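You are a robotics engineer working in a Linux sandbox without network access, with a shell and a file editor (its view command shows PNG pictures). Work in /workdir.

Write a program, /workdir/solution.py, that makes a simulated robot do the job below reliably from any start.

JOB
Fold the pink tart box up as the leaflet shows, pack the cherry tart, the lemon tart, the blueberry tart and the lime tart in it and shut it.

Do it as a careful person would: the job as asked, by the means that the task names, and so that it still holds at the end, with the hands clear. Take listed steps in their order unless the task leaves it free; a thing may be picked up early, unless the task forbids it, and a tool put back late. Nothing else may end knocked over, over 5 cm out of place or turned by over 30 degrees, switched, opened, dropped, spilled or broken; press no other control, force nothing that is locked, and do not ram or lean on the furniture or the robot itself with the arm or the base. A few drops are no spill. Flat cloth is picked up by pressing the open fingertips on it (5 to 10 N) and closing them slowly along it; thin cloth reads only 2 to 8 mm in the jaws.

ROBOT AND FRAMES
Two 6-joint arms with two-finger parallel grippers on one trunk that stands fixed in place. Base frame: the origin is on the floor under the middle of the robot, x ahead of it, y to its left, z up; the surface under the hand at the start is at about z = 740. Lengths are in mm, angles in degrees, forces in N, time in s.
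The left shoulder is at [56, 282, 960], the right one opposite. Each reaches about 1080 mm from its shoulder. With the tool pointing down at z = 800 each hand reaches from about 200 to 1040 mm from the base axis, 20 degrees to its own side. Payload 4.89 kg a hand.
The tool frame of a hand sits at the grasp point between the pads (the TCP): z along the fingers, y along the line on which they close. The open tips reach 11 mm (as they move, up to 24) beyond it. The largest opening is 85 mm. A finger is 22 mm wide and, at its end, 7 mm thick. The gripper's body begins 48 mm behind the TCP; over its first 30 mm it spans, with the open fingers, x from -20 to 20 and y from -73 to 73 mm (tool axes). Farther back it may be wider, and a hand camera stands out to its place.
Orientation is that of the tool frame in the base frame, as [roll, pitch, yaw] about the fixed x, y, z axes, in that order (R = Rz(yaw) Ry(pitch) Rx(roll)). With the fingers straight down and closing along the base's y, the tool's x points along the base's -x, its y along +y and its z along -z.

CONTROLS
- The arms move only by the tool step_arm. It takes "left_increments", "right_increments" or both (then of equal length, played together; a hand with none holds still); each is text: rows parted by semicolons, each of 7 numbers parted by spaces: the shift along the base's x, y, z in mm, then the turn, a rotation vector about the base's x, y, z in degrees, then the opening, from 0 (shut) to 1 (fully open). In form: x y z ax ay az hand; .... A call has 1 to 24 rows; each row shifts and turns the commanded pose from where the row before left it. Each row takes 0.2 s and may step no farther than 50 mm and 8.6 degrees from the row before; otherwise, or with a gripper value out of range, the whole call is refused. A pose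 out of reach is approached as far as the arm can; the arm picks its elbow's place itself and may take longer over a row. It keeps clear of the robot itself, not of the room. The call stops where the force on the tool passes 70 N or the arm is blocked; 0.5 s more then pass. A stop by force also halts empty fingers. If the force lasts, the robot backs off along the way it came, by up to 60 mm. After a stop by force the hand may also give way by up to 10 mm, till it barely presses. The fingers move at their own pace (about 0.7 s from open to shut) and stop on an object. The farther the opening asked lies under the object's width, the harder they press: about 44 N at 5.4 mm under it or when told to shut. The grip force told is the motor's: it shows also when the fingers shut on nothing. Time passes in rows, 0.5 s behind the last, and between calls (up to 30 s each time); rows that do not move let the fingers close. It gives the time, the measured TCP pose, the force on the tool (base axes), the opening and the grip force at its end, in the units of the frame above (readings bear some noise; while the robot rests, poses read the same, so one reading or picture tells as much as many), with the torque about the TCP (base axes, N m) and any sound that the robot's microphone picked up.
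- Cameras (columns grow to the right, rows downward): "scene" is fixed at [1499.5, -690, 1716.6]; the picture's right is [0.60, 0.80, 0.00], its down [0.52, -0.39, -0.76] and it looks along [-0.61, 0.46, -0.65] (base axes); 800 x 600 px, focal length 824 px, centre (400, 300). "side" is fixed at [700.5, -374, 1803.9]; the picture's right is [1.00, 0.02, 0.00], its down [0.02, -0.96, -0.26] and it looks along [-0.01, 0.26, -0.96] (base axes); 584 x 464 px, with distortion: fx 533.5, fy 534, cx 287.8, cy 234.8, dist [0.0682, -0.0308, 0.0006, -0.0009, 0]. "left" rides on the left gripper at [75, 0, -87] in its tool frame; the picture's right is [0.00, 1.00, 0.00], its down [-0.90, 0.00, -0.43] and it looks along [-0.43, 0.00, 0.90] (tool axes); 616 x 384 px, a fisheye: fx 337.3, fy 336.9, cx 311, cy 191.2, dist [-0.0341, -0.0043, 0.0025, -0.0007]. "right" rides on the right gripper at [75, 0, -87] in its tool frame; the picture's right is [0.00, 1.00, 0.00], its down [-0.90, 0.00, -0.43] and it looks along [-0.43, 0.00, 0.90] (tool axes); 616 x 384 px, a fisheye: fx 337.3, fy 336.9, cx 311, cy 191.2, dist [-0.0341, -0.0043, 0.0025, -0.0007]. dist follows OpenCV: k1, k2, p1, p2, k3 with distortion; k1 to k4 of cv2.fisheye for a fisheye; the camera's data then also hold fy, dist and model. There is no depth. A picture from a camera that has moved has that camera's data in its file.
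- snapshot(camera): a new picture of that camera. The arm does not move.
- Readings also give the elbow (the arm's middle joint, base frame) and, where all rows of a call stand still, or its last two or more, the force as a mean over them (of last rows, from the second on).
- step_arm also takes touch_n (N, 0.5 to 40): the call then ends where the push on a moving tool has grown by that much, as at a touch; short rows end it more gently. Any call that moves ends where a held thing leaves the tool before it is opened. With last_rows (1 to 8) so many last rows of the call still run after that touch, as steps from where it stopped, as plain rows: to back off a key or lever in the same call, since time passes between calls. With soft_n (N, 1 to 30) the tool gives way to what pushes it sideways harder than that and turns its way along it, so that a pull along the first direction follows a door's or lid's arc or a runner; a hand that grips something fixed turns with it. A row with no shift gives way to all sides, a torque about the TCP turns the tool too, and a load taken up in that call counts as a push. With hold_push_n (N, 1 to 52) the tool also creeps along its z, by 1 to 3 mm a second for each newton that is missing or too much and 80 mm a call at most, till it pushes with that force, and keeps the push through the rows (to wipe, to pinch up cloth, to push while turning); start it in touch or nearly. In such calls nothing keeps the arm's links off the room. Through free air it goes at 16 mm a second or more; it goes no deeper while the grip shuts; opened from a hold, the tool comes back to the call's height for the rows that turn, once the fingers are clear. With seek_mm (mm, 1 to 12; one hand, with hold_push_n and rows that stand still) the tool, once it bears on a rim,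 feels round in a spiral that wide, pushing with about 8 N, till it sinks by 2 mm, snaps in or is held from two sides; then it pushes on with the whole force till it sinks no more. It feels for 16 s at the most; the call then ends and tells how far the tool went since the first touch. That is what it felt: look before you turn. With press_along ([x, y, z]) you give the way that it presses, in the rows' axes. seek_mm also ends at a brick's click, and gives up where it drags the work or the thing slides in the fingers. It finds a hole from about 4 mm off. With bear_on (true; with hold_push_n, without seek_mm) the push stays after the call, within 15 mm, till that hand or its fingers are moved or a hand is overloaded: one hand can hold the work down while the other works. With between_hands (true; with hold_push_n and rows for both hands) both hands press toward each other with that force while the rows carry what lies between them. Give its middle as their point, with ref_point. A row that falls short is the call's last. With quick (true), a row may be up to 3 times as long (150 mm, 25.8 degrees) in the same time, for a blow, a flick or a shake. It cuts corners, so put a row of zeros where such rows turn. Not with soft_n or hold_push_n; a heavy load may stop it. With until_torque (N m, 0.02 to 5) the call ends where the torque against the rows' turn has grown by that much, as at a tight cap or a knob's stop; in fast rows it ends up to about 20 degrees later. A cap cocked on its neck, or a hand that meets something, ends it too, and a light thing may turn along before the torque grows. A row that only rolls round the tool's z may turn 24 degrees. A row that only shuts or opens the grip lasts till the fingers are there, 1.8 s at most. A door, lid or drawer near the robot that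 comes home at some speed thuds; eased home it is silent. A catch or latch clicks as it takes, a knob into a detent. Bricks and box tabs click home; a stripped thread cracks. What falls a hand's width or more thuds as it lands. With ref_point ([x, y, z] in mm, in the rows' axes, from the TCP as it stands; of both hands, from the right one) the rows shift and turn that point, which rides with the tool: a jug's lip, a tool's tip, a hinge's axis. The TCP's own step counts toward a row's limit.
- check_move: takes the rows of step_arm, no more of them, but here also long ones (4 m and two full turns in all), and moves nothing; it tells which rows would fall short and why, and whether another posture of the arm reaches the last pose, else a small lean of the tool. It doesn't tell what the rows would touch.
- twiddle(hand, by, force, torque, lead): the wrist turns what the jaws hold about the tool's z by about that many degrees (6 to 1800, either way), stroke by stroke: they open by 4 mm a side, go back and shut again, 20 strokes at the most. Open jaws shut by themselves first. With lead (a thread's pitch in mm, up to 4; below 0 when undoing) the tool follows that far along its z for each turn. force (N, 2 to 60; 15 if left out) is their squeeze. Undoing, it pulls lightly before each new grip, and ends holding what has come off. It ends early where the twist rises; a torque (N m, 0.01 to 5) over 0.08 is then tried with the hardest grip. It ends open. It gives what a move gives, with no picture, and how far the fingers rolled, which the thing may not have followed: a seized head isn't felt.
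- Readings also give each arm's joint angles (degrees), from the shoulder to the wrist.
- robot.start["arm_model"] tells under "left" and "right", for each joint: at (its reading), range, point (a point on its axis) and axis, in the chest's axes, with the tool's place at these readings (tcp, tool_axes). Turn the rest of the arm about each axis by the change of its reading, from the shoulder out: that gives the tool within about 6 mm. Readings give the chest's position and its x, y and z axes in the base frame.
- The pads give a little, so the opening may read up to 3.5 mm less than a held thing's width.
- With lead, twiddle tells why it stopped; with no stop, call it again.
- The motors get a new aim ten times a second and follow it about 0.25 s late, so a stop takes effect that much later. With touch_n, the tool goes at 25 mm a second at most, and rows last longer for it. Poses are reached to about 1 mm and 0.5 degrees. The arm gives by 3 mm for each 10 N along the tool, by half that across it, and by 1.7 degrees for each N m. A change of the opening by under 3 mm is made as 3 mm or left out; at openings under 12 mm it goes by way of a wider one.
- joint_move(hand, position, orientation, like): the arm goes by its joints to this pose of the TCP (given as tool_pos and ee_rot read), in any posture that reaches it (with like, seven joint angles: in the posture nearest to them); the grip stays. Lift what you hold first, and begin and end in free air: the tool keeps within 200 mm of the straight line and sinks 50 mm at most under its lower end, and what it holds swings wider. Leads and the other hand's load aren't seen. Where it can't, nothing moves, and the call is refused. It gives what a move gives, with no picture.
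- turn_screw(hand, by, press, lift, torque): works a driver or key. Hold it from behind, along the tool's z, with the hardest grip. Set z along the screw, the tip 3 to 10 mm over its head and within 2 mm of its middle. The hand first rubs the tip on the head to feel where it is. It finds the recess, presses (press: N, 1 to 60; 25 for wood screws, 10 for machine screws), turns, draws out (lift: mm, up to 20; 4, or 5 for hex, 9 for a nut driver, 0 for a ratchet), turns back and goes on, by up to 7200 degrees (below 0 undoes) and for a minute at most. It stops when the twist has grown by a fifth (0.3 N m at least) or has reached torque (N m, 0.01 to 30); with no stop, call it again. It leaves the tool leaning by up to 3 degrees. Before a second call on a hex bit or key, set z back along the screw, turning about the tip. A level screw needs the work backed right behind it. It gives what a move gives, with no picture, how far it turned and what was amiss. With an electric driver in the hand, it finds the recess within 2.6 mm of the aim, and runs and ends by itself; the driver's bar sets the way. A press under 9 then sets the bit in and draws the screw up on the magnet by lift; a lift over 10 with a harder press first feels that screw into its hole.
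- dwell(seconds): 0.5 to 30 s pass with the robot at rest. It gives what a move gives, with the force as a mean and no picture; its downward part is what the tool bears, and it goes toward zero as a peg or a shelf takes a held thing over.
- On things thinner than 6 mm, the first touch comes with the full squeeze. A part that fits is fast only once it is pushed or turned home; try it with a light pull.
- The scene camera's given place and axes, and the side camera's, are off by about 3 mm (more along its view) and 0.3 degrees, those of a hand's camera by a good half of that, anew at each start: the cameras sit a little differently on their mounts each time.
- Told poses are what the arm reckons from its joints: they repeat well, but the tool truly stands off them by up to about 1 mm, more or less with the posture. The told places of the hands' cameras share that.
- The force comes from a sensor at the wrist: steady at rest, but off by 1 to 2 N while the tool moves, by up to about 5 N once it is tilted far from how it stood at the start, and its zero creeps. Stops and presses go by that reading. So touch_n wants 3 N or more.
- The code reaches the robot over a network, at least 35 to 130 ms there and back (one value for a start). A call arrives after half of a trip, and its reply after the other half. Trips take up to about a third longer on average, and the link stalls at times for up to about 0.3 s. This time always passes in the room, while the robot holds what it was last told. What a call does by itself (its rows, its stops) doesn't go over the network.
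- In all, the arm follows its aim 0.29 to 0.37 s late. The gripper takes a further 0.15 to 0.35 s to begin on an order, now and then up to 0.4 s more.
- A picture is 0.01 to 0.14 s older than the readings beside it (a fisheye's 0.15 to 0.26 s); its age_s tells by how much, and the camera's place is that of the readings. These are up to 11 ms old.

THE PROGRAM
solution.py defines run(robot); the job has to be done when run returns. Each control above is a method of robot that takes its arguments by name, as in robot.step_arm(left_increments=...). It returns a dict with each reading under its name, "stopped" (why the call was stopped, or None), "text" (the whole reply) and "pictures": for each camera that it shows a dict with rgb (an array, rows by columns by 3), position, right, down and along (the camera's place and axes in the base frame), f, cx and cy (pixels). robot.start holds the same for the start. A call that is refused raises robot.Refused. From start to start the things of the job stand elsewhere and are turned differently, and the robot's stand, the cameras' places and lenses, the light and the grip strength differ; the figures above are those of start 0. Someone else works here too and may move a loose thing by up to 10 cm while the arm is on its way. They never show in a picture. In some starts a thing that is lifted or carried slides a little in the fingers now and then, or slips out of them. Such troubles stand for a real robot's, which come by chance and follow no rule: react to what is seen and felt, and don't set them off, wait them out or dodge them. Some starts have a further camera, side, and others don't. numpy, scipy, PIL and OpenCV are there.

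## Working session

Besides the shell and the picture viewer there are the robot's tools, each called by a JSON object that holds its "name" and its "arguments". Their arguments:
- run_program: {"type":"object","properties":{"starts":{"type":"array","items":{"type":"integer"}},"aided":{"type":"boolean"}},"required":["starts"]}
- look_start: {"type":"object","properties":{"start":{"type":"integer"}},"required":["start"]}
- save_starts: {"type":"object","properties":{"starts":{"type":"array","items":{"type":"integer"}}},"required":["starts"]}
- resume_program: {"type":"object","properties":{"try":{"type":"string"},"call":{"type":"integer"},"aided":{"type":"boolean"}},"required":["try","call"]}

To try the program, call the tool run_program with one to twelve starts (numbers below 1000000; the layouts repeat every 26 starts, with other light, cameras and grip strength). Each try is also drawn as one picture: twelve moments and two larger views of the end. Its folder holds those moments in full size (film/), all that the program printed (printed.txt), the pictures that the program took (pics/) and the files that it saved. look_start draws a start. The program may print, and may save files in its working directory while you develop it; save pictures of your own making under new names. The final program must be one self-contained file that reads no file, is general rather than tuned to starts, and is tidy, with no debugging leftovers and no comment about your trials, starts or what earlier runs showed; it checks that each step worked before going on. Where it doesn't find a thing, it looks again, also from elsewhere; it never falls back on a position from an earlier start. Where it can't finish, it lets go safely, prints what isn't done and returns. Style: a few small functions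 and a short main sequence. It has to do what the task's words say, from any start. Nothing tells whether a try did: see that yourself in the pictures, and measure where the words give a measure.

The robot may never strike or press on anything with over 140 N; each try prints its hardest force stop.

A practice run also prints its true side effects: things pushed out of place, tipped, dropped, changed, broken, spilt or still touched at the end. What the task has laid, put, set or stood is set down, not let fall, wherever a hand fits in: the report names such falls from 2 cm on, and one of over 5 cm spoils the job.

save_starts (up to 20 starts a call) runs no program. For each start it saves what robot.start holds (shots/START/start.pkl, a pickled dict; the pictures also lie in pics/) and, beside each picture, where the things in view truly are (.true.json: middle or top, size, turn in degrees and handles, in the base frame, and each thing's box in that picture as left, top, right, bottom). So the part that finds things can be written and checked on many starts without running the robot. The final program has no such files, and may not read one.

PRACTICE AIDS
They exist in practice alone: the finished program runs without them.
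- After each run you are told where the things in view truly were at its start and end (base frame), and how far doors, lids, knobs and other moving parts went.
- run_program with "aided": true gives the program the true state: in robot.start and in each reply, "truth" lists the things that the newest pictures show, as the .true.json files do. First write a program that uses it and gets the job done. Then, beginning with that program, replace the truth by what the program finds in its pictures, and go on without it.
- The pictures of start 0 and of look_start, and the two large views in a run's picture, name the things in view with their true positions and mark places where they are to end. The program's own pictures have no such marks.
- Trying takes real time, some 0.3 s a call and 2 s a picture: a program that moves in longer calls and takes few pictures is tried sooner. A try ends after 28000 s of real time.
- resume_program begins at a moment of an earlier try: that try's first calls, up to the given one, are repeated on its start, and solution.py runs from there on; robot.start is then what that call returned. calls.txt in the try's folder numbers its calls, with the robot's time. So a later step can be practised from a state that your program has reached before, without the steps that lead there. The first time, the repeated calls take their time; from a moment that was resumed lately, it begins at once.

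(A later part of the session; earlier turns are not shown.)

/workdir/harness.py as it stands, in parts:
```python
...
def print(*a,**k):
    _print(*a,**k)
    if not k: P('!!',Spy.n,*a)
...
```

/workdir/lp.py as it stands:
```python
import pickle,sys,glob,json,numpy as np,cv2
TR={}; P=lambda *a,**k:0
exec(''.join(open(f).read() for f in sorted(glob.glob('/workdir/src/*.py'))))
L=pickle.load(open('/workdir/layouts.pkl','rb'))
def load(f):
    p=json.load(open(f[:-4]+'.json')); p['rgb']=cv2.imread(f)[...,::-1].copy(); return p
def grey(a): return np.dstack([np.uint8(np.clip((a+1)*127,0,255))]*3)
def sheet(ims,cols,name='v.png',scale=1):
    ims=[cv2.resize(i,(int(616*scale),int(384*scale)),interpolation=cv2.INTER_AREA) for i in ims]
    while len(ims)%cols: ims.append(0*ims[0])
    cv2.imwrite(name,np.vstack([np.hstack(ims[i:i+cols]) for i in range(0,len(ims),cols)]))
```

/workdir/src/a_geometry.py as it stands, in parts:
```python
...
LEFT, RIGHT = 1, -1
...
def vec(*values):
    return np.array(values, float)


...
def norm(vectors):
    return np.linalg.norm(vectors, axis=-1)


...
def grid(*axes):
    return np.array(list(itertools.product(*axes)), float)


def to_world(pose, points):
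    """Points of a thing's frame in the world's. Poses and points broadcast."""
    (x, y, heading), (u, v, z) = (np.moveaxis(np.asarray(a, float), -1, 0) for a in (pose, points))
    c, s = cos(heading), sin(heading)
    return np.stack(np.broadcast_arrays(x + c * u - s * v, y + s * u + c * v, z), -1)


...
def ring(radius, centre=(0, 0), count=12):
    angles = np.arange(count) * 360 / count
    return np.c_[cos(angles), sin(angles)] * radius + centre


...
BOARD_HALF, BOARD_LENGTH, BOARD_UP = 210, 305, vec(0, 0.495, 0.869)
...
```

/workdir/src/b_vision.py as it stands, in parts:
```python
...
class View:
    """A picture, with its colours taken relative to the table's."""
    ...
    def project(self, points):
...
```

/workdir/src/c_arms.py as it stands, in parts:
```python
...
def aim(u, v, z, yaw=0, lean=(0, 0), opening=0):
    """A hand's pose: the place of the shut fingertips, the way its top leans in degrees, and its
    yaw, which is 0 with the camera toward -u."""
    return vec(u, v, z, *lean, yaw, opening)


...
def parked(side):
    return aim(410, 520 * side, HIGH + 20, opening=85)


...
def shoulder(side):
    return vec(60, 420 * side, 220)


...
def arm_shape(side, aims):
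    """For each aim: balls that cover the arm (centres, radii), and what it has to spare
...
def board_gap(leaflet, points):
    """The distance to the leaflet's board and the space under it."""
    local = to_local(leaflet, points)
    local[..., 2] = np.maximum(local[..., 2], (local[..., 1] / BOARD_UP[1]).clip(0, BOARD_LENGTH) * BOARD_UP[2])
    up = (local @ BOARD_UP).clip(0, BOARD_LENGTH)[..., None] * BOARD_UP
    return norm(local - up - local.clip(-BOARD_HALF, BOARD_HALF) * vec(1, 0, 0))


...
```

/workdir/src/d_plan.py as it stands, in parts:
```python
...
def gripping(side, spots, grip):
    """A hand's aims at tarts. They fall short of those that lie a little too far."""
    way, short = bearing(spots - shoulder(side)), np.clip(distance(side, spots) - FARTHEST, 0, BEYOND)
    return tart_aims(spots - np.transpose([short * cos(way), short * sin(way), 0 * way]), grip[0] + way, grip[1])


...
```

View /workdir/v.png

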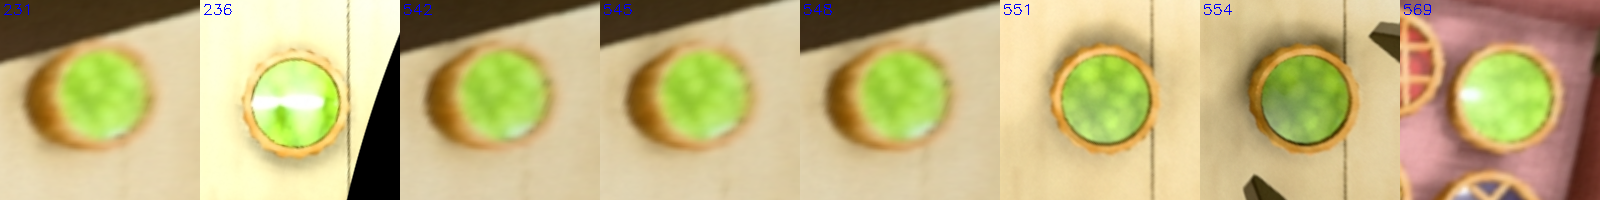

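```bash
cd /workdir
cat > t30.py <<'E'
from lp import *
np.set_printoptions(suppress=True,precision=0,linewidth=200)
t=vec(312.6,403,0)
for grip in((0,15),(0,25),(0,0),(0,35)):
    a=gripping(RIGHT,t,grip)
    for z in (0,25,40,100,130,240,340):
        (l,r,_),(R,_,sp)=arm_shape(LEFT,parked(LEFT)[None]),arm_shape(RIGHT,(a+aim(0,0,z))[None]); r[[0,3,4]]+=14,20,40
        D=(norm(l[:,:,None]-R[:,None])-r-r[:,None])[0]; i,j=np.unravel_index(D.argmin(),D.shape)
        print(grip,z,round(D.min()),i,j,l[0,i],R[0,j],np.ravel(sp))
E
python3 t30.py; cat kin.py | head -60; python3 -c "
import pickle; m=pickle.load(open('/workdir/meet.pkl','rb')); print(len(m),m[:2])"; grep -l meet.pkl *.py
```

```text
(0, 15) 0 -2 0 16 [144. 311. 220.] [253. 260. 238.] [264. 514. 826.  70.]
(0, 15) 25 4 0 16 [144. 311. 220.] [253. 260. 263.] [262. 515. 826.  73.]
(0, 15) 40 9 0 15 [144. 311. 220.] [240. 234. 271.] [260. 516. 826.  73.]
(0, 15) 100 28 1 15 [114. 287. 319.] [240. 234. 331.] [245. 524. 826.  90.]
(0, 15) 130 29 0 34 [144. 311. 220.] [282. 304. 231.] [233. 529. 826. 120.]
(0, 15) 240 58 2 15 [ 83. 264. 418.] [240. 234. 471.] [172. 560. 826. 230.]
(0, 15) 340 31 15 19 [315. 447. 626.] [292. 337. 601.] [ 90. 601. 826. 330.]
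(0, 25) 0 3 0 17 [144. 311. 220.] [255. 247. 222.] [341. 476. 823.  60.]
(0, 25) 25 6 0 17 [144. 311. 220.] [255. 247. 247.] [341. 476. 823.  66.]
(0, 25) 40 10 0 17 [144. 311. 220.] [255. 247. 262.] [340. 476. 823.  66.]
(0, 25) 100 28 0 29 [144. 311. 220.] [254. 379. 191.] [330. 481. 823.  85.]
(0, 25) 130 25 0 29 [144. 311. 220.] [254. 379. 221.] [321. 486. 823. 115.]
(0, 25) 240 51 2 15 [ 83. 264. 418.] [229. 199. 437.] [265. 514. 823. 225.]
(0, 25) 340 52 3 15 [ 53. 241. 517.] [229. 199. 537.] [186. 553. 823. 325.]
(0, 0) 0 2 0 15 [144. 311. 220.] [260. 295. 268.] [128. 582. 830.  86.]
(0, 0) 25 14 0 15 [144. 311. 220.] [260. 295. 293.] [124. 584. 830.  86.]
(0, 0) 40 22 0 15 [144. 311. 220.] [260. 295. 308.] [121. 586. 830.  86.]
(0, 0) 100 38 0 34 [144. 311. 220.] [291. 331. 222.] [102. 595. 830.  92.]
(0, 0) 130 41 0 34 [144. 311. 220.] [291. 331. 252.] [ 89. 601. 830. 122.]
(0, 0) 240 22 15 20 [315. 447. 626.] [313. 403. 528.] [ 24. 634. 830. 232.]
(0, 0) 340 -41 15 20 [315. 447. 626.] [313. 403. 628.] [-58. 675. 830. 332.]
(0, 35) 0 10 0 21 [144. 311. 220.] [271. 269. 207.] [401. 445. 820.  27.]
(0, 35) 25 10 0 21 [144. 311. 220.] [271. 269. 232.] [405. 444. 820.  52.]
(0, 35) 40 11 0 22 [144. 311. 220.] [278. 292. 213.] [405. 443. 820.  58.]
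(0, 35) 100 18 0 23 [144. 311. 220.] [285. 314. 239.] [402. 445. 820.  75.]
(0, 35) 130 15 0 29 [144. 311. 220.] [250. 366. 214.] [396. 448. 820. 105.]
(0, 35) 240 47 0 34 [144. 311. 220.] [274. 278. 302.] [349. 471. 820. 215.]
(0, 35) 340 54 3 15 [ 53. 241. 517.] [221. 170. 497.] [277. 508. 820. 315.]
import numpy as np
from scipy.spatial.transform import Rotation as Rot
Z=np.array([0,0,1.])
def links(s,p,R):
    """capsules (a,b,r) of arm s (+1 left) with the TCP at p,R (matrix); None if out of reach"""
    base=np.array([60,420.*s,960]); z=R[:,2]; w=p-242*z; d=w-base; r=np.hypot(d[0],d[1])
    if r<140: return None
    h=np.arctan2(d[1],d[0])+s*np.arcsin(134/r)
    f=np.array([np.cos(h),np.sin(h),0]); out=s*np.cross(Z,f)
    l=s*np.cross(z,out); l/=np.linalg.norm(l)
    w2=w-100*l; w1=w2+127*out
    a,b=(w1-base)@f,w1[2]-960; D=np.hypot(a,b)
    if D>816: return None
    q=np.arctan2(b,a)+np.arccos((425**2+D*D-392**2)/(850*D))
    e=base+425*(np.cos(q)*f+np.sin(q)*Z)
    cam=p+R@[75,0,-95]
    return [(base-138*out,e-138*out,55),(e-138*out,e-27*out,55),(e-7*out,w1,38),(w1+20*out,w2,40),(w2-20*l,w,40),(w-20*z,p-95*z,42),(cam,cam,28),(p+R@[0,50,-70],p+R@[0,-50,-70],23)],D
def leafpts(c,yaw):
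    R=Rot.from_euler('z',yaw,degrees=True)
    return np.array(c[:2]+[740.]),R
def leafdist(P,c,yaw,run=151):
    o,R=leafpts(c,yaw); q=R.inv().apply(P-o)+[0,96.5,0]
    L=np.hypot(run,265); e=np.array([0,run,265])/L; n=np.array([0,-265,run])/L
    t=q@e
    return np.sqrt(np.maximum(abs(q[:,0])-210,0)**2+(t-np.clip(t,0,L))**2+(q@n)**2)
def clear(caps,c,yaw):
    t=np.linspace(0,1,25)[:,None]
    return [leafdist(a+(b-a)*t,c,yaw).min()-r for a,b,r in caps]
def mutual(a,b):
    t=np.linspace(0,1,15)[:,None]; best=(1e9,)
    for i,(p,q,r) in enumerate(a):
        for j,(p2,q2,r2) in enumerate(b):
            d=np.linalg.norm((p+(q-p)*t)[:,None]-(p2+(q2-p2)*t)[None],axis=2).min()-r-r2
            best=min(best,(round(d),i,j))
    return best
247 [(array([517.72546041, -90.31270523, 122.13386109,  -3.42346243,
        -8.34560118, -35.28713151,  85.        ]), array([ 563.59041049, -193.41184182,   84.33984942,    0.        ,
          0.        ,   47.00864881,   85.        ]), False), (array([689.99632114,   3.69188598,  77.48672912,  21.22840385,
         8.41150815, -73.0357984 ,  85.        ]), array([818.65694826, -56.0691698 , 103.87771977, -16.97889194,
         0.        , -11.89095917,  85.        ]), False)]
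t7.py
```

```bash
cd /workdir && cat > t31.py <<'E'
from lp import *
np.set_printoptions(suppress=True,precision=0,linewidth=200)
for lf in (vec(579.9,-35.6,-4.1),to_world(vec(585,57,-5),[0,-96.5,-5])):
  for t in (vec(1084,146,0),vec(1020,46,3)):
    for grip in((170,-45),(165,-52),(170,-52),(150,-52),(180,-52),(160,-45)):
        a=gripping(LEFT,t,grip); c,r,sp=arm_shape(LEFT,a[None]); g=(board_gap(lf,c)-r)[0]
        fine=np.linspace(c[0,0],c[0,4],40)
        print(t,grip,round(g.min()),g.argmin(),c[0,g.argmin()],round(board_gap(lf,fine).min()-68),np.ravel(sp))
E
python3 t31.py
```

```text
[1084.  146.    0.] (170, -45) 61 4 [472. 253. 261.] 61 [ 37. 627.  80. 599.]
[1084.  146.    0.] (165, -52) 71 3 [372. 269. 246.] 70 [ 48. 622. 113. 596.]
[1084.  146.    0.] (170, -52) 65 4 [474. 256. 260.] 64 [ 53. 619.  82. 590.]
[1084.  146.    0.] (150, -52) 87 3 [380. 285. 220.] 87 [ 16. 638. 203. 619.]
[1084.  146.    0.] (180, -52) 47 4 [467. 239. 261.] 47 [ 56. 618.  20. 580.]
[1084.  146.    0.] (160, -45) 73 3 [373. 270. 240.] 72 [ 25. 634. 139. 611.]
[1020.   46.    3.] (170, -45) 12 17 [816. 151. 159.] 31 [ 98. 597.  82. 546.]
[1020.   46.    3.] (165, -52) 35 17 [812. 176. 131.] 38 [108. 592. 115. 545.]
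[1020.   46.    3.] (170, -52) 19 17 [803. 161. 130.] 31 [114. 589.  84. 538.]
[1020.   46.    3.] (150, -52) 54 4 [466. 244. 286.] 54 [ 76. 608. 205. 573.]
[1020.   46.    3.] (180, -52) -15 18 [806. 126. 152.] 16 [117. 588.  22. 525.]
[1020.   46.    3.] (160, -45) 38 16 [810. 180. 142.] 40 [ 85. 603. 142. 560.]
[1084.  146.    0.] (170, -45) 63 4 [472. 253. 261.] 61 [ 37. 627.  80. 599.]
[1084.  146.    0.] (165, -52) 72 3 [372. 269. 246.] 71 [ 48. 622. 113. 596.]
[1084.  146.    0.] (170, -52) 66 3 [368. 263. 250.] 64 [ 53. 619.  82. 590.]
[1084.  146.    0.] (150, -52) 87 3 [380. 285. 220.] 87 [ 16. 638. 203. 619.]
[1084.  146.    0.] (180, -52) 49 4 [467. 239. 261.] 49 [ 56. 618.  20. 580.]
[1084.  146.    0.] (160, -45) 73 3 [373. 270. 240.] 73 [ 25. 634. 139. 611.]
[1020.   46.    3.] (170, -45) 19 17 [816. 151. 159.] 32 [ 98. 597.  82. 546.]
[1020.   46.    3.] (165, -52) 39 4 [453. 224. 303.] 39 [108. 592. 115. 545.]
[1020.   46.    3.] (170, -52) 26 17 [803. 161. 130.] 32 [114. 589.  84. 538.]
[1020.   46.    3.] (150, -52) 55 4 [466. 244. 286.] 54 [ 76. 608. 205. 573.]
[1020.   46.    3.] (180, -52) -8 18 [806. 126. 152.] 17 [117. 588.  22. 525.]
[1020.   46.    3.] (160, -45) 42 4 [453. 226. 307.] 41 [ 85. 603. 142. 560.]
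```

```bash
cd /workdir && cat > solution.py <<'E'
def run(robot):
    f=open('log.txt','w')
    for cam in ('side','scene'):
        r=robot.snapshot(camera=cam)
    for t in r.get('truth',[]):
        if t['name'] in('box leaflet',): print(cam,t,file=f)
    print(robot.start['text'][:1200],file=f)
    f.close()
E
```

```text
(no output)
```

{"name": "resume_program", "arguments": {"try": "104_start286", "call": 46, "aided": true}}

```text
start 286: the program ran to its end; ended at 102 s after 2 calls; force stops 0; side effects: tart blueberry is still touched; picture: runs/105_start286/film.png
truly, at the start (base frame, mm): pink tart box middle [637.0, 1.0, 741.0], turned -105.0 degrees; cherry tart middle [314.0, -185.0, 750.0], turned 106.0 degrees; pink tart box inside top [639.0, 0.0, 743.0], turned -105.0 degrees; lemon tart middle [431.0, -176.0, 750.0], turned -176.0 degrees; blueberry tart middle [1084.0, 146.0, 750.0], turned -41.0 degrees; lime tart middle [950.0, 133.0, 750.0], turned 46.0 degrees; box leaflet middle [665.0, 276.0, 873.0], turned -2.0 degrees; pink tart box left side middle [665.0, 104.0, 741.0], turned to -0.0 degrees (shut 90.0, open 0.0); pink tart box left front ear middle [556.0, 133.0, 741.0], turned to -0.0 degrees (shut 90.0, open 0.0); pink tart box left back ear middle [773.0, 75.0, 741.0], turned to 0.0 degrees (shut 90.0, open 0.0); pink tart box right side middle [609.0, -103.0, 741.0], turned to -0.0 degrees (shut 90.0, open 0.0); pink tart box right back ear middle [717.0, -131.0, 741.0], turned to 0.0 degrees (shut 90.0, open 0.0); pink tart box front wall middle [529.0, 30.0, 741.0], turned to -0.0 degrees (shut 90.0, open 0.0); pink tart box wall top middle [501.0, 37.0, 741.0], turned to -0.0 degrees (shut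 90.0, open 0.0); pink tart box inner wall middle [473.0, 45.0, 741.0], turned to -0.0 degrees (shut 90.0, open 0.0); pink tart box back wall middle [745.0, -28.0, 741.0], turned to -0.0 degrees (shut 90.0, open 0.0)
truly, at the end (base frame, mm): pink tart box middle [637.0, 1.0, 741.0], turned -105.0 degrees; cherry tart middle [314.0, -185.0, 750.0], turned 106.0 degrees; pink tart box inside top [639.0, 0.0, 743.0], turned -105.0 degrees; lemon tart middle [431.0, -176.0, 750.0], turned -176.0 degrees; blueberry tart middle [1037.0, 66.0, 769.0], turned -46.0 degrees; lime tart middle [950.0, 133.0, 750.0], turned 46.0 degrees; pink tart box left lid wing middle [877.0, 37.0, 741.0], turned to 0.0 degrees (shut 90.0, open 0.0); pink tart box lid flap middle [948.0, -82.0, 741.0], turned to -0.0 degrees (shut 90.0, open 0.0); glass pickle weight middle [1220.0, 65.0, 752.0], turned 0.0 degrees; glass pickle weight middle [1195.0, -25.0, 752.0], turned 0.0 degrees; pink tart box lid middle [849.0, -56.0, 741.0], turned to 0.0 degrees (shut 90.0, open 0.0); pink tart box left back ear middle [773.0, 75.0, 741.0], turned to -0.0 degrees (shut 90.0, open 0.0); pickled cabbage jar middle [1195.0, -120.0, 789.0], turned 0.0 degrees; pickled carrot jar middle [1285.0, -25.0, 789.0], turned 0.0 degrees; pink tart box back wall middle [745.0, -28.0, 741.0], turned to -0.0 degrees (shut 90.0, open 0.0); pink tart box right lid wing middle [827.0, -150.0, 741.0], turned to 0.0 degrees (shut 90.0, open 0.0)
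truly, parts that move: pink tart box left side turns from 90 (shut) to 0 (open) degrees: -0 at the start, -0 to -0 on the way, -0 at the end; pink tart box left front ear turns from 90 (shut) to 0 (open) degrees: -0 at the start, -0 to -0 on the way, -0 at the end; pink tart box left back ear turns from 90 (shut) to 0 (open) degrees: 0 at the start, 0 to 0 on the way, -0 at the end; pink tart box right side turns from 90 (shut) to 0 (open) degrees: -0 at the start, -0 to -0 on the way, 0 at the end; pink tart box right back ear turns from 90 (shut) to 0 (open) degrees: 0 at the start, 0 to 0 on the way, 0 at the end; pink tart box front wall turns from 90 (shut) to 0 (open) degrees: -0 at the start, -0 to -0 on the way, -0 at the end; pink tart box wall top turns from 90 (shut) to 0 (open) degrees: -0 at the start, -0 to -0 on the way, -0 at the end; pink tart box inner wall turns from 90 (shut) to 0 (open) degrees: -0 at the start, -0 to -0 on the way, 0 at the end
```

```bash
cd /workdir && ./L 30 | grep -v "^right\|^chest"; python3 -c "
from lp import *
fs=sorted(glob.glob('runs/105*/pics/*.png')); print(fs)
a=cv2.imread([f for f in fs if 'scene' in f][-1]); b=cv2.resize(cv2.imread([f for f in fs if 'side' in f][-1]),(755,600)); cv2.imwrite('v.png',np.hstack([a,b]))"
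```

```text
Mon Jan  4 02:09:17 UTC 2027
/workdir/runs/105_start286
t: 101.7
left_tool_pos: [1019.8, 76.5, 784.2]
left_ee_rot: [180.0, -45.0, -29.7]
left_contact_force: [-1.2, 1.5, 1.6]
left_moment: [-0.05, 0.09, -0.04]
left_gripper_width: 50.5
left_finger_force: 1.5
left_joint angles: [8.6, 76.9, 0.0, 38.7, 158.5, 75.3, 164.7]
left_elbow: [468.0, 350.9, 1055.9]
left joints allow a turn about the tool's z of: [340.0, -10.0]
['runs/105_start286/pics/063_side.png', 'runs/105_start286/pics/064_scene.png']
```

View /workdir/v.png

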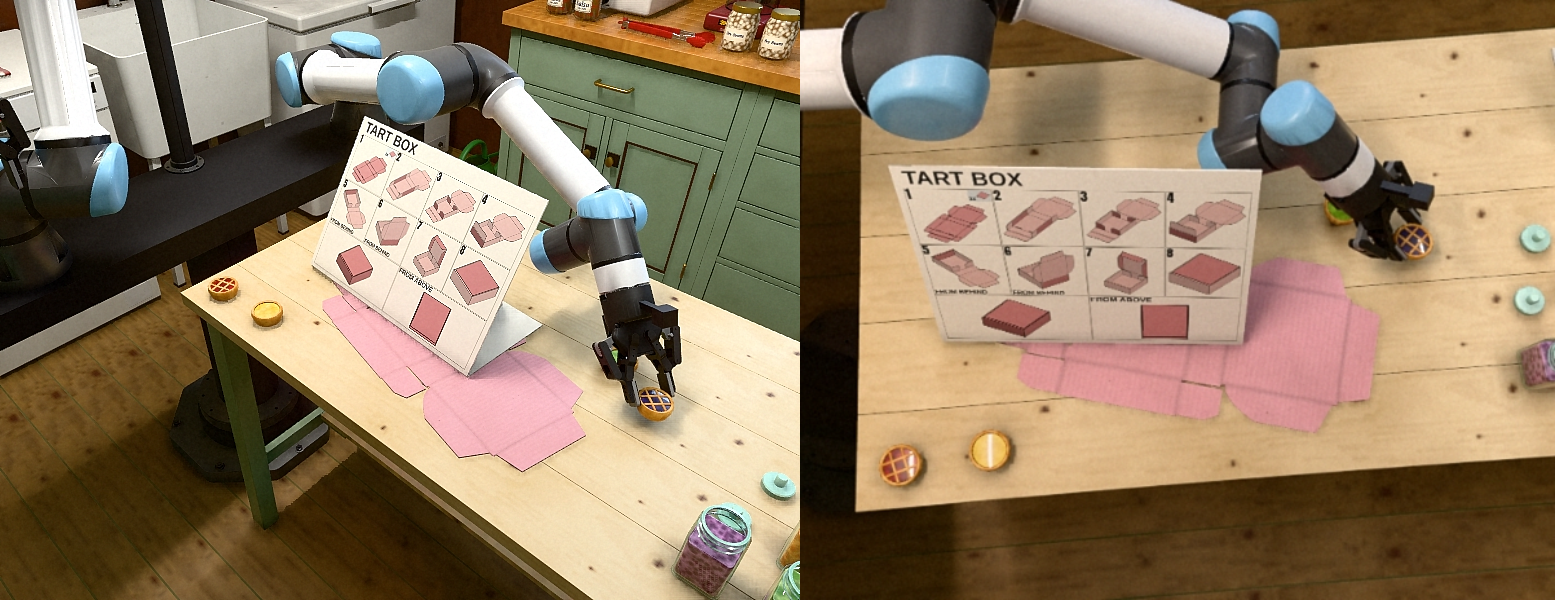

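```bash
cd /workdir && cat > t32.py <<'E'
from lp import *
ims=[]
for f,box in(('063_side',(0,0,200,160)),('064_scene',(340,20,540,180))):
    f='runs/105_start286/pics/'+f+'.png'; v=View(load(f)); im=cv2.resize(cv2.imread(f),None,fx=4,fy=4,interpolation=cv2.INTER_CUBIC)
    e=vec(468,350.9,315.9); ah=(e-shoulder(LEFT))*vec(1,1,0); ah/=norm(ah); out=np.cross([0,0,1],ah)
    for d,r,col in((138,58,(0,0,255)),(205,58,(0,160,0)),(225,50,(255,0,255))):
        pts=e-d*out+ring(r,count=40)@[ah,[0,0,1]]
        for x,y in zip(*v.project(pts)): cv2.circle(im,(int(4*x+2),int(4*y+2)),2,col,-1)
    lf=vec(579.9,-35.6,-4.1); pts=to_world(lf,BOARD_UP*305+grid(range(-210,211,10),[0],[0]))
    for x,y in zip(*v.project(pts)): cv2.circle(im,(int(4*x+2),int(4*y+2)),2,(255,0,0),-1)
    x0,y0,x1,y1=np.array(box)*4; ims.append(im[y0:y1,x0:x1])
cv2.imwrite('v.png',np.hstack(ims))
E
python3 t32.py
```

```text
(no output)
```

View /workdir/v.png

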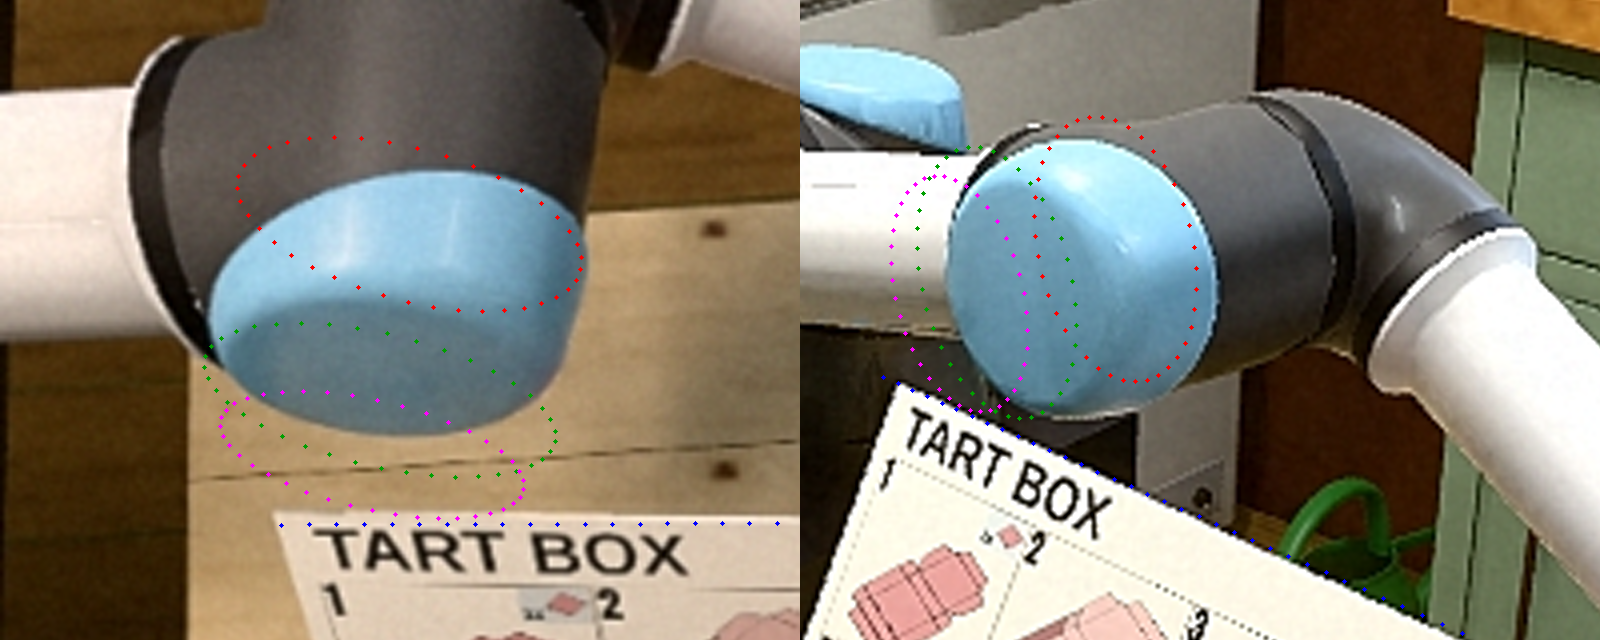

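```bash
cd /workdir && cat > solution.py <<'E'
def run(robot):
    f=open('log.txt','w')
    for row in ['-2.9 -4.4 0 0 0 -0.3']*5+['0 0 -3.3 0 0 0']*5:
        r=robot.step_arm(left_increments=row+' 0.5824;0 0 0 0 0 0 0.5824')
        print(r['left_tool_pos'],r['left_elbow'],[l for l in r['text'].split('\n') if 'leant' in l],file=f)
    for cam in ('side','scene'):
        r=robot.snapshot(camera=cam)
    print([t for t in r['truth'] if t['name']=='box leaflet'],file=f)
    f.close()
E
```

```text
(no output)
```

{"name": "resume_program", "arguments": {"try": "104_start286", "call": 46, "aided": true}}

```text
start 286: the program ran to its end; ended at 113 s after 12 calls; force stops 0; side effects: tart blueberry is still touched; picture: runs/106_start286/film.png
truly, at the start (base frame, mm): pink tart box middle [637.0, 1.0, 741.0], turned -105.0 degrees; cherry tart middle [314.0, -185.0, 750.0], turned 106.0 degrees; pink tart box inside top [639.0, 0.0, 743.0], turned -105.0 degrees; lemon tart middle [431.0, -176.0, 750.0], turned -176.0 degrees; blueberry tart middle [1084.0, 146.0, 750.0], turned -41.0 degrees; lime tart middle [950.0, 133.0, 750.0], turned 46.0 degrees; box leaflet middle [665.0, 276.0, 873.0], turned -2.0 degrees; pink tart box left side middle [665.0, 104.0, 741.0], turned to -0.0 degrees (shut 90.0, open 0.0); pink tart box left front ear middle [556.0, 133.0, 741.0], turned to -0.0 degrees (shut 90.0, open 0.0); pink tart box left back ear middle [773.0, 75.0, 741.0], turned to 0.0 degrees (shut 90.0, open 0.0); pink tart box right side middle [609.0, -103.0, 741.0], turned to -0.0 degrees (shut 90.0, open 0.0); pink tart box right back ear middle [717.0, -131.0, 741.0], turned to 0.0 degrees (shut 90.0, open 0.0); pink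 tart box front wall middle [529.0, 30.0, 741.0], turned to -0.0 degrees (shut 90.0, open 0.0); pink tart box wall top middle [501.0, 37.0, 741.0], turned to -0.0 degrees (shut 90.0, open 0.0); pink tart box inner wall middle [473.0, 45.0, 741.0], turned to -0.0 degrees (shut 90.0, open 0.0); pink tart box back wall middle [745.0, -28.0, 741.0], turned to -0.0 degrees (shut 90.0, open 0.0)
truly, at the end (base frame, mm): pink tart box middle [637.0, 1.0, 741.0], turned -105.0 degrees; cherry tart middle [314.0, -185.0, 750.0], turned 106.0 degrees; pink tart box inside top [639.0, 0.0, 743.0], turned -105.0 degrees; lemon tart middle [431.0, -176.0, 750.0], turned -176.0 degrees; blueberry tart middle [1022.0, 44.0, 752.0], turned -47.0 degrees; lime tart middle [950.0, 133.0, 750.0], turned 46.0 degrees; pink tart box left lid wing middle [877.0, 37.0, 741.0], turned to 0.0 degrees (shut 90.0, open 0.0); pink tart box lid flap middle [948.0, -81.0, 741.0], turned to -0.0 degrees (shut 90.0, open 0.0); pink tart box lid middle [849.0, -55.0, 741.0], turned to 0.0 degrees (shut 90.0, open 0.0); glass pickle weight middle [1195.0, -25.0, 752.0], turned 0.0 degrees; glass pickle weight middle [1220.0, 65.0, 752.0], turned 0.0 degrees; pink tart box left back ear middle [772.0, 76.0, 741.0], turned to -0.0 degrees (shut 90.0, open 0.0); pickled cabbage jar middle [1195.0, -120.0, 789.0], turned 0.0 degrees; pink tart box right lid wing middle [827.0, -150.0, 742.0], turned to 0.0 degrees (shut 90.0, open 0.0); pink tart box back wall middle [746.0, -28.0, 741.0], turned to -0.0 degrees (shut 90.0, open 0.0); pickled carrot jar middle [1285.0, -25.0, 789.0], turned 0.0 degrees
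truly, parts that move: pink tart box left side turns from 90 (shut) to 0 (open) degrees: -0 at the start, -0 to -0 on the way, -0 at the end; pink tart box left front ear turns from 90 (shut) to 0 (open) degrees: -0 at the start, -0 to -0 on the way, -0 at the end; pink tart box left back ear turns from 90 (shut) to 0 (open) degrees: 0 at the start, 0 to 0 on the way, -0 at the end; pink tart box right side turns from 90 (shut) to 0 (open) degrees: -0 at the start, -0 to -0 on the way, -0 at the end; pink tart box right back ear turns from 90 (shut) to 0 (open) degrees: 0 at the start, 0 to 0 on the way, 0 at the end; pink tart box front wall turns from 90 (shut) to 0 (open) degrees: -0 at the start, -0 to -0 on the way, -0 at the end; pink tart box wall top turns from 90 (shut) to 0 (open) degrees: -0 at the start, -0 to -0 on the way, -0 at the end; pink tart box inner wall turns from 90 (shut) to 0 (open) degrees: -0 at the start, -0 to -0 on the way, -0 at the end
```

```bash
cd /workdir && ./L 30 ; python3 -c "
from lp import *
fs=sorted(glob.glob('runs/106*/pics/*.png'))
a=cv2.imread([f for f in fs if 'scene' in f][-1])[0:400,250:750]; b=cv2.resize(cv2.imread([f for f in fs if 'side' in f][-1])[:280,:540],(771,400)); cv2.imwrite('v.png',np.hstack([a,b]))"; grep -h "leant\|blocked" runs/*/log.txt | cut -c1-220 | tail -12
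```

```text
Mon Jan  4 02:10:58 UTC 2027
/workdir/runs/106_start286
[1016.5, 72.0, 783.7] [466.8, 349.2, 1058.0] []
[1013.4, 67.6, 784.1] [466.9, 347.0, 1060.2] []
[1010.4, 63.2, 783.7] [466.2, 345.1, 1062.1] []
[1008.1, 58.3, 783.9] [464.9, 343.1, 1063.1] []
[1005.0, 54.2, 784.4] [463.8, 342.1, 1064.8] []
[1005.0, 54.2, 781.4] [465.0, 341.1, 1062.9] ['the left upper arm leant on something, up to 4 N']
[1005.0, 54.5, 778.5] [465.1, 340.9, 1061.1] ['the left upper arm leant on something, up to 9 N']
[1005.1, 54.6, 774.4] [466.0, 341.0, 1058.1] ['the left upper arm leant on something, up to 14 N']
[1004.8, 54.5, 771.2] [467.1, 341.0, 1056.0] []
[1004.8, 54.3, 767.8] [466.9, 340.9, 1054.0] []
[]
185  l[-40.0 22.1 99.5] w0/11 F[-1 -0 0] r[342.0 0.4 154.1] w0/17 F[-1 -1 0] | 0 0 1 -95 0 bw=28 lf=50 stopped in row 15 (left hand): the arm was blocked (arm near the other arm); the commanded pose is n
163 carry r[590.0 126.7 9.1] w50/1.3 F[2 0 -1] the right forearm leant on something, up to 4 N
327 bear_on l[211.2 39.0 -9.1] w86/0.9 F[-5 0 45] | -0 -1 0  the left forearm leant on something, up to 6 N
103 carry r[980.8 17.2 10.0] w50/1.5 F[-2 -2 -5] the right forearm leant on something, up to 4 N
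105 rise r[980.3 17.2 100.0] w72/0.0 F[-2 -1 -6] the right forearm leant on something, up to 7 N
174 rise r[985.4 5.9 100.0] w73/0.0 F[2 -0 2] the right forearm leant on something, up to 6 N
176 rise r[1033.4 59.2 99.6] w60/0.0 F[-1 0 1] the right forearm leant on something, up to 10 N
47 carry l[1020.3 45.6 11.1] w50/1.4 F[-2 0 2] the left upper arm leant on something, up to 17 N
[1005.0, 54.2, 781.4] [465.0, 341.1, 1062.9] ['the left upper arm leant on something, up to 4 N']
[1005.0, 54.5, 778.5] [465.1, 340.9, 1061.1] ['the left upper arm leant on something, up to 9 N']
[1005.1, 54.6, 774.4] [466.0, 341.0, 1058.1] ['the left upper arm leant on something, up to 14 N']
```

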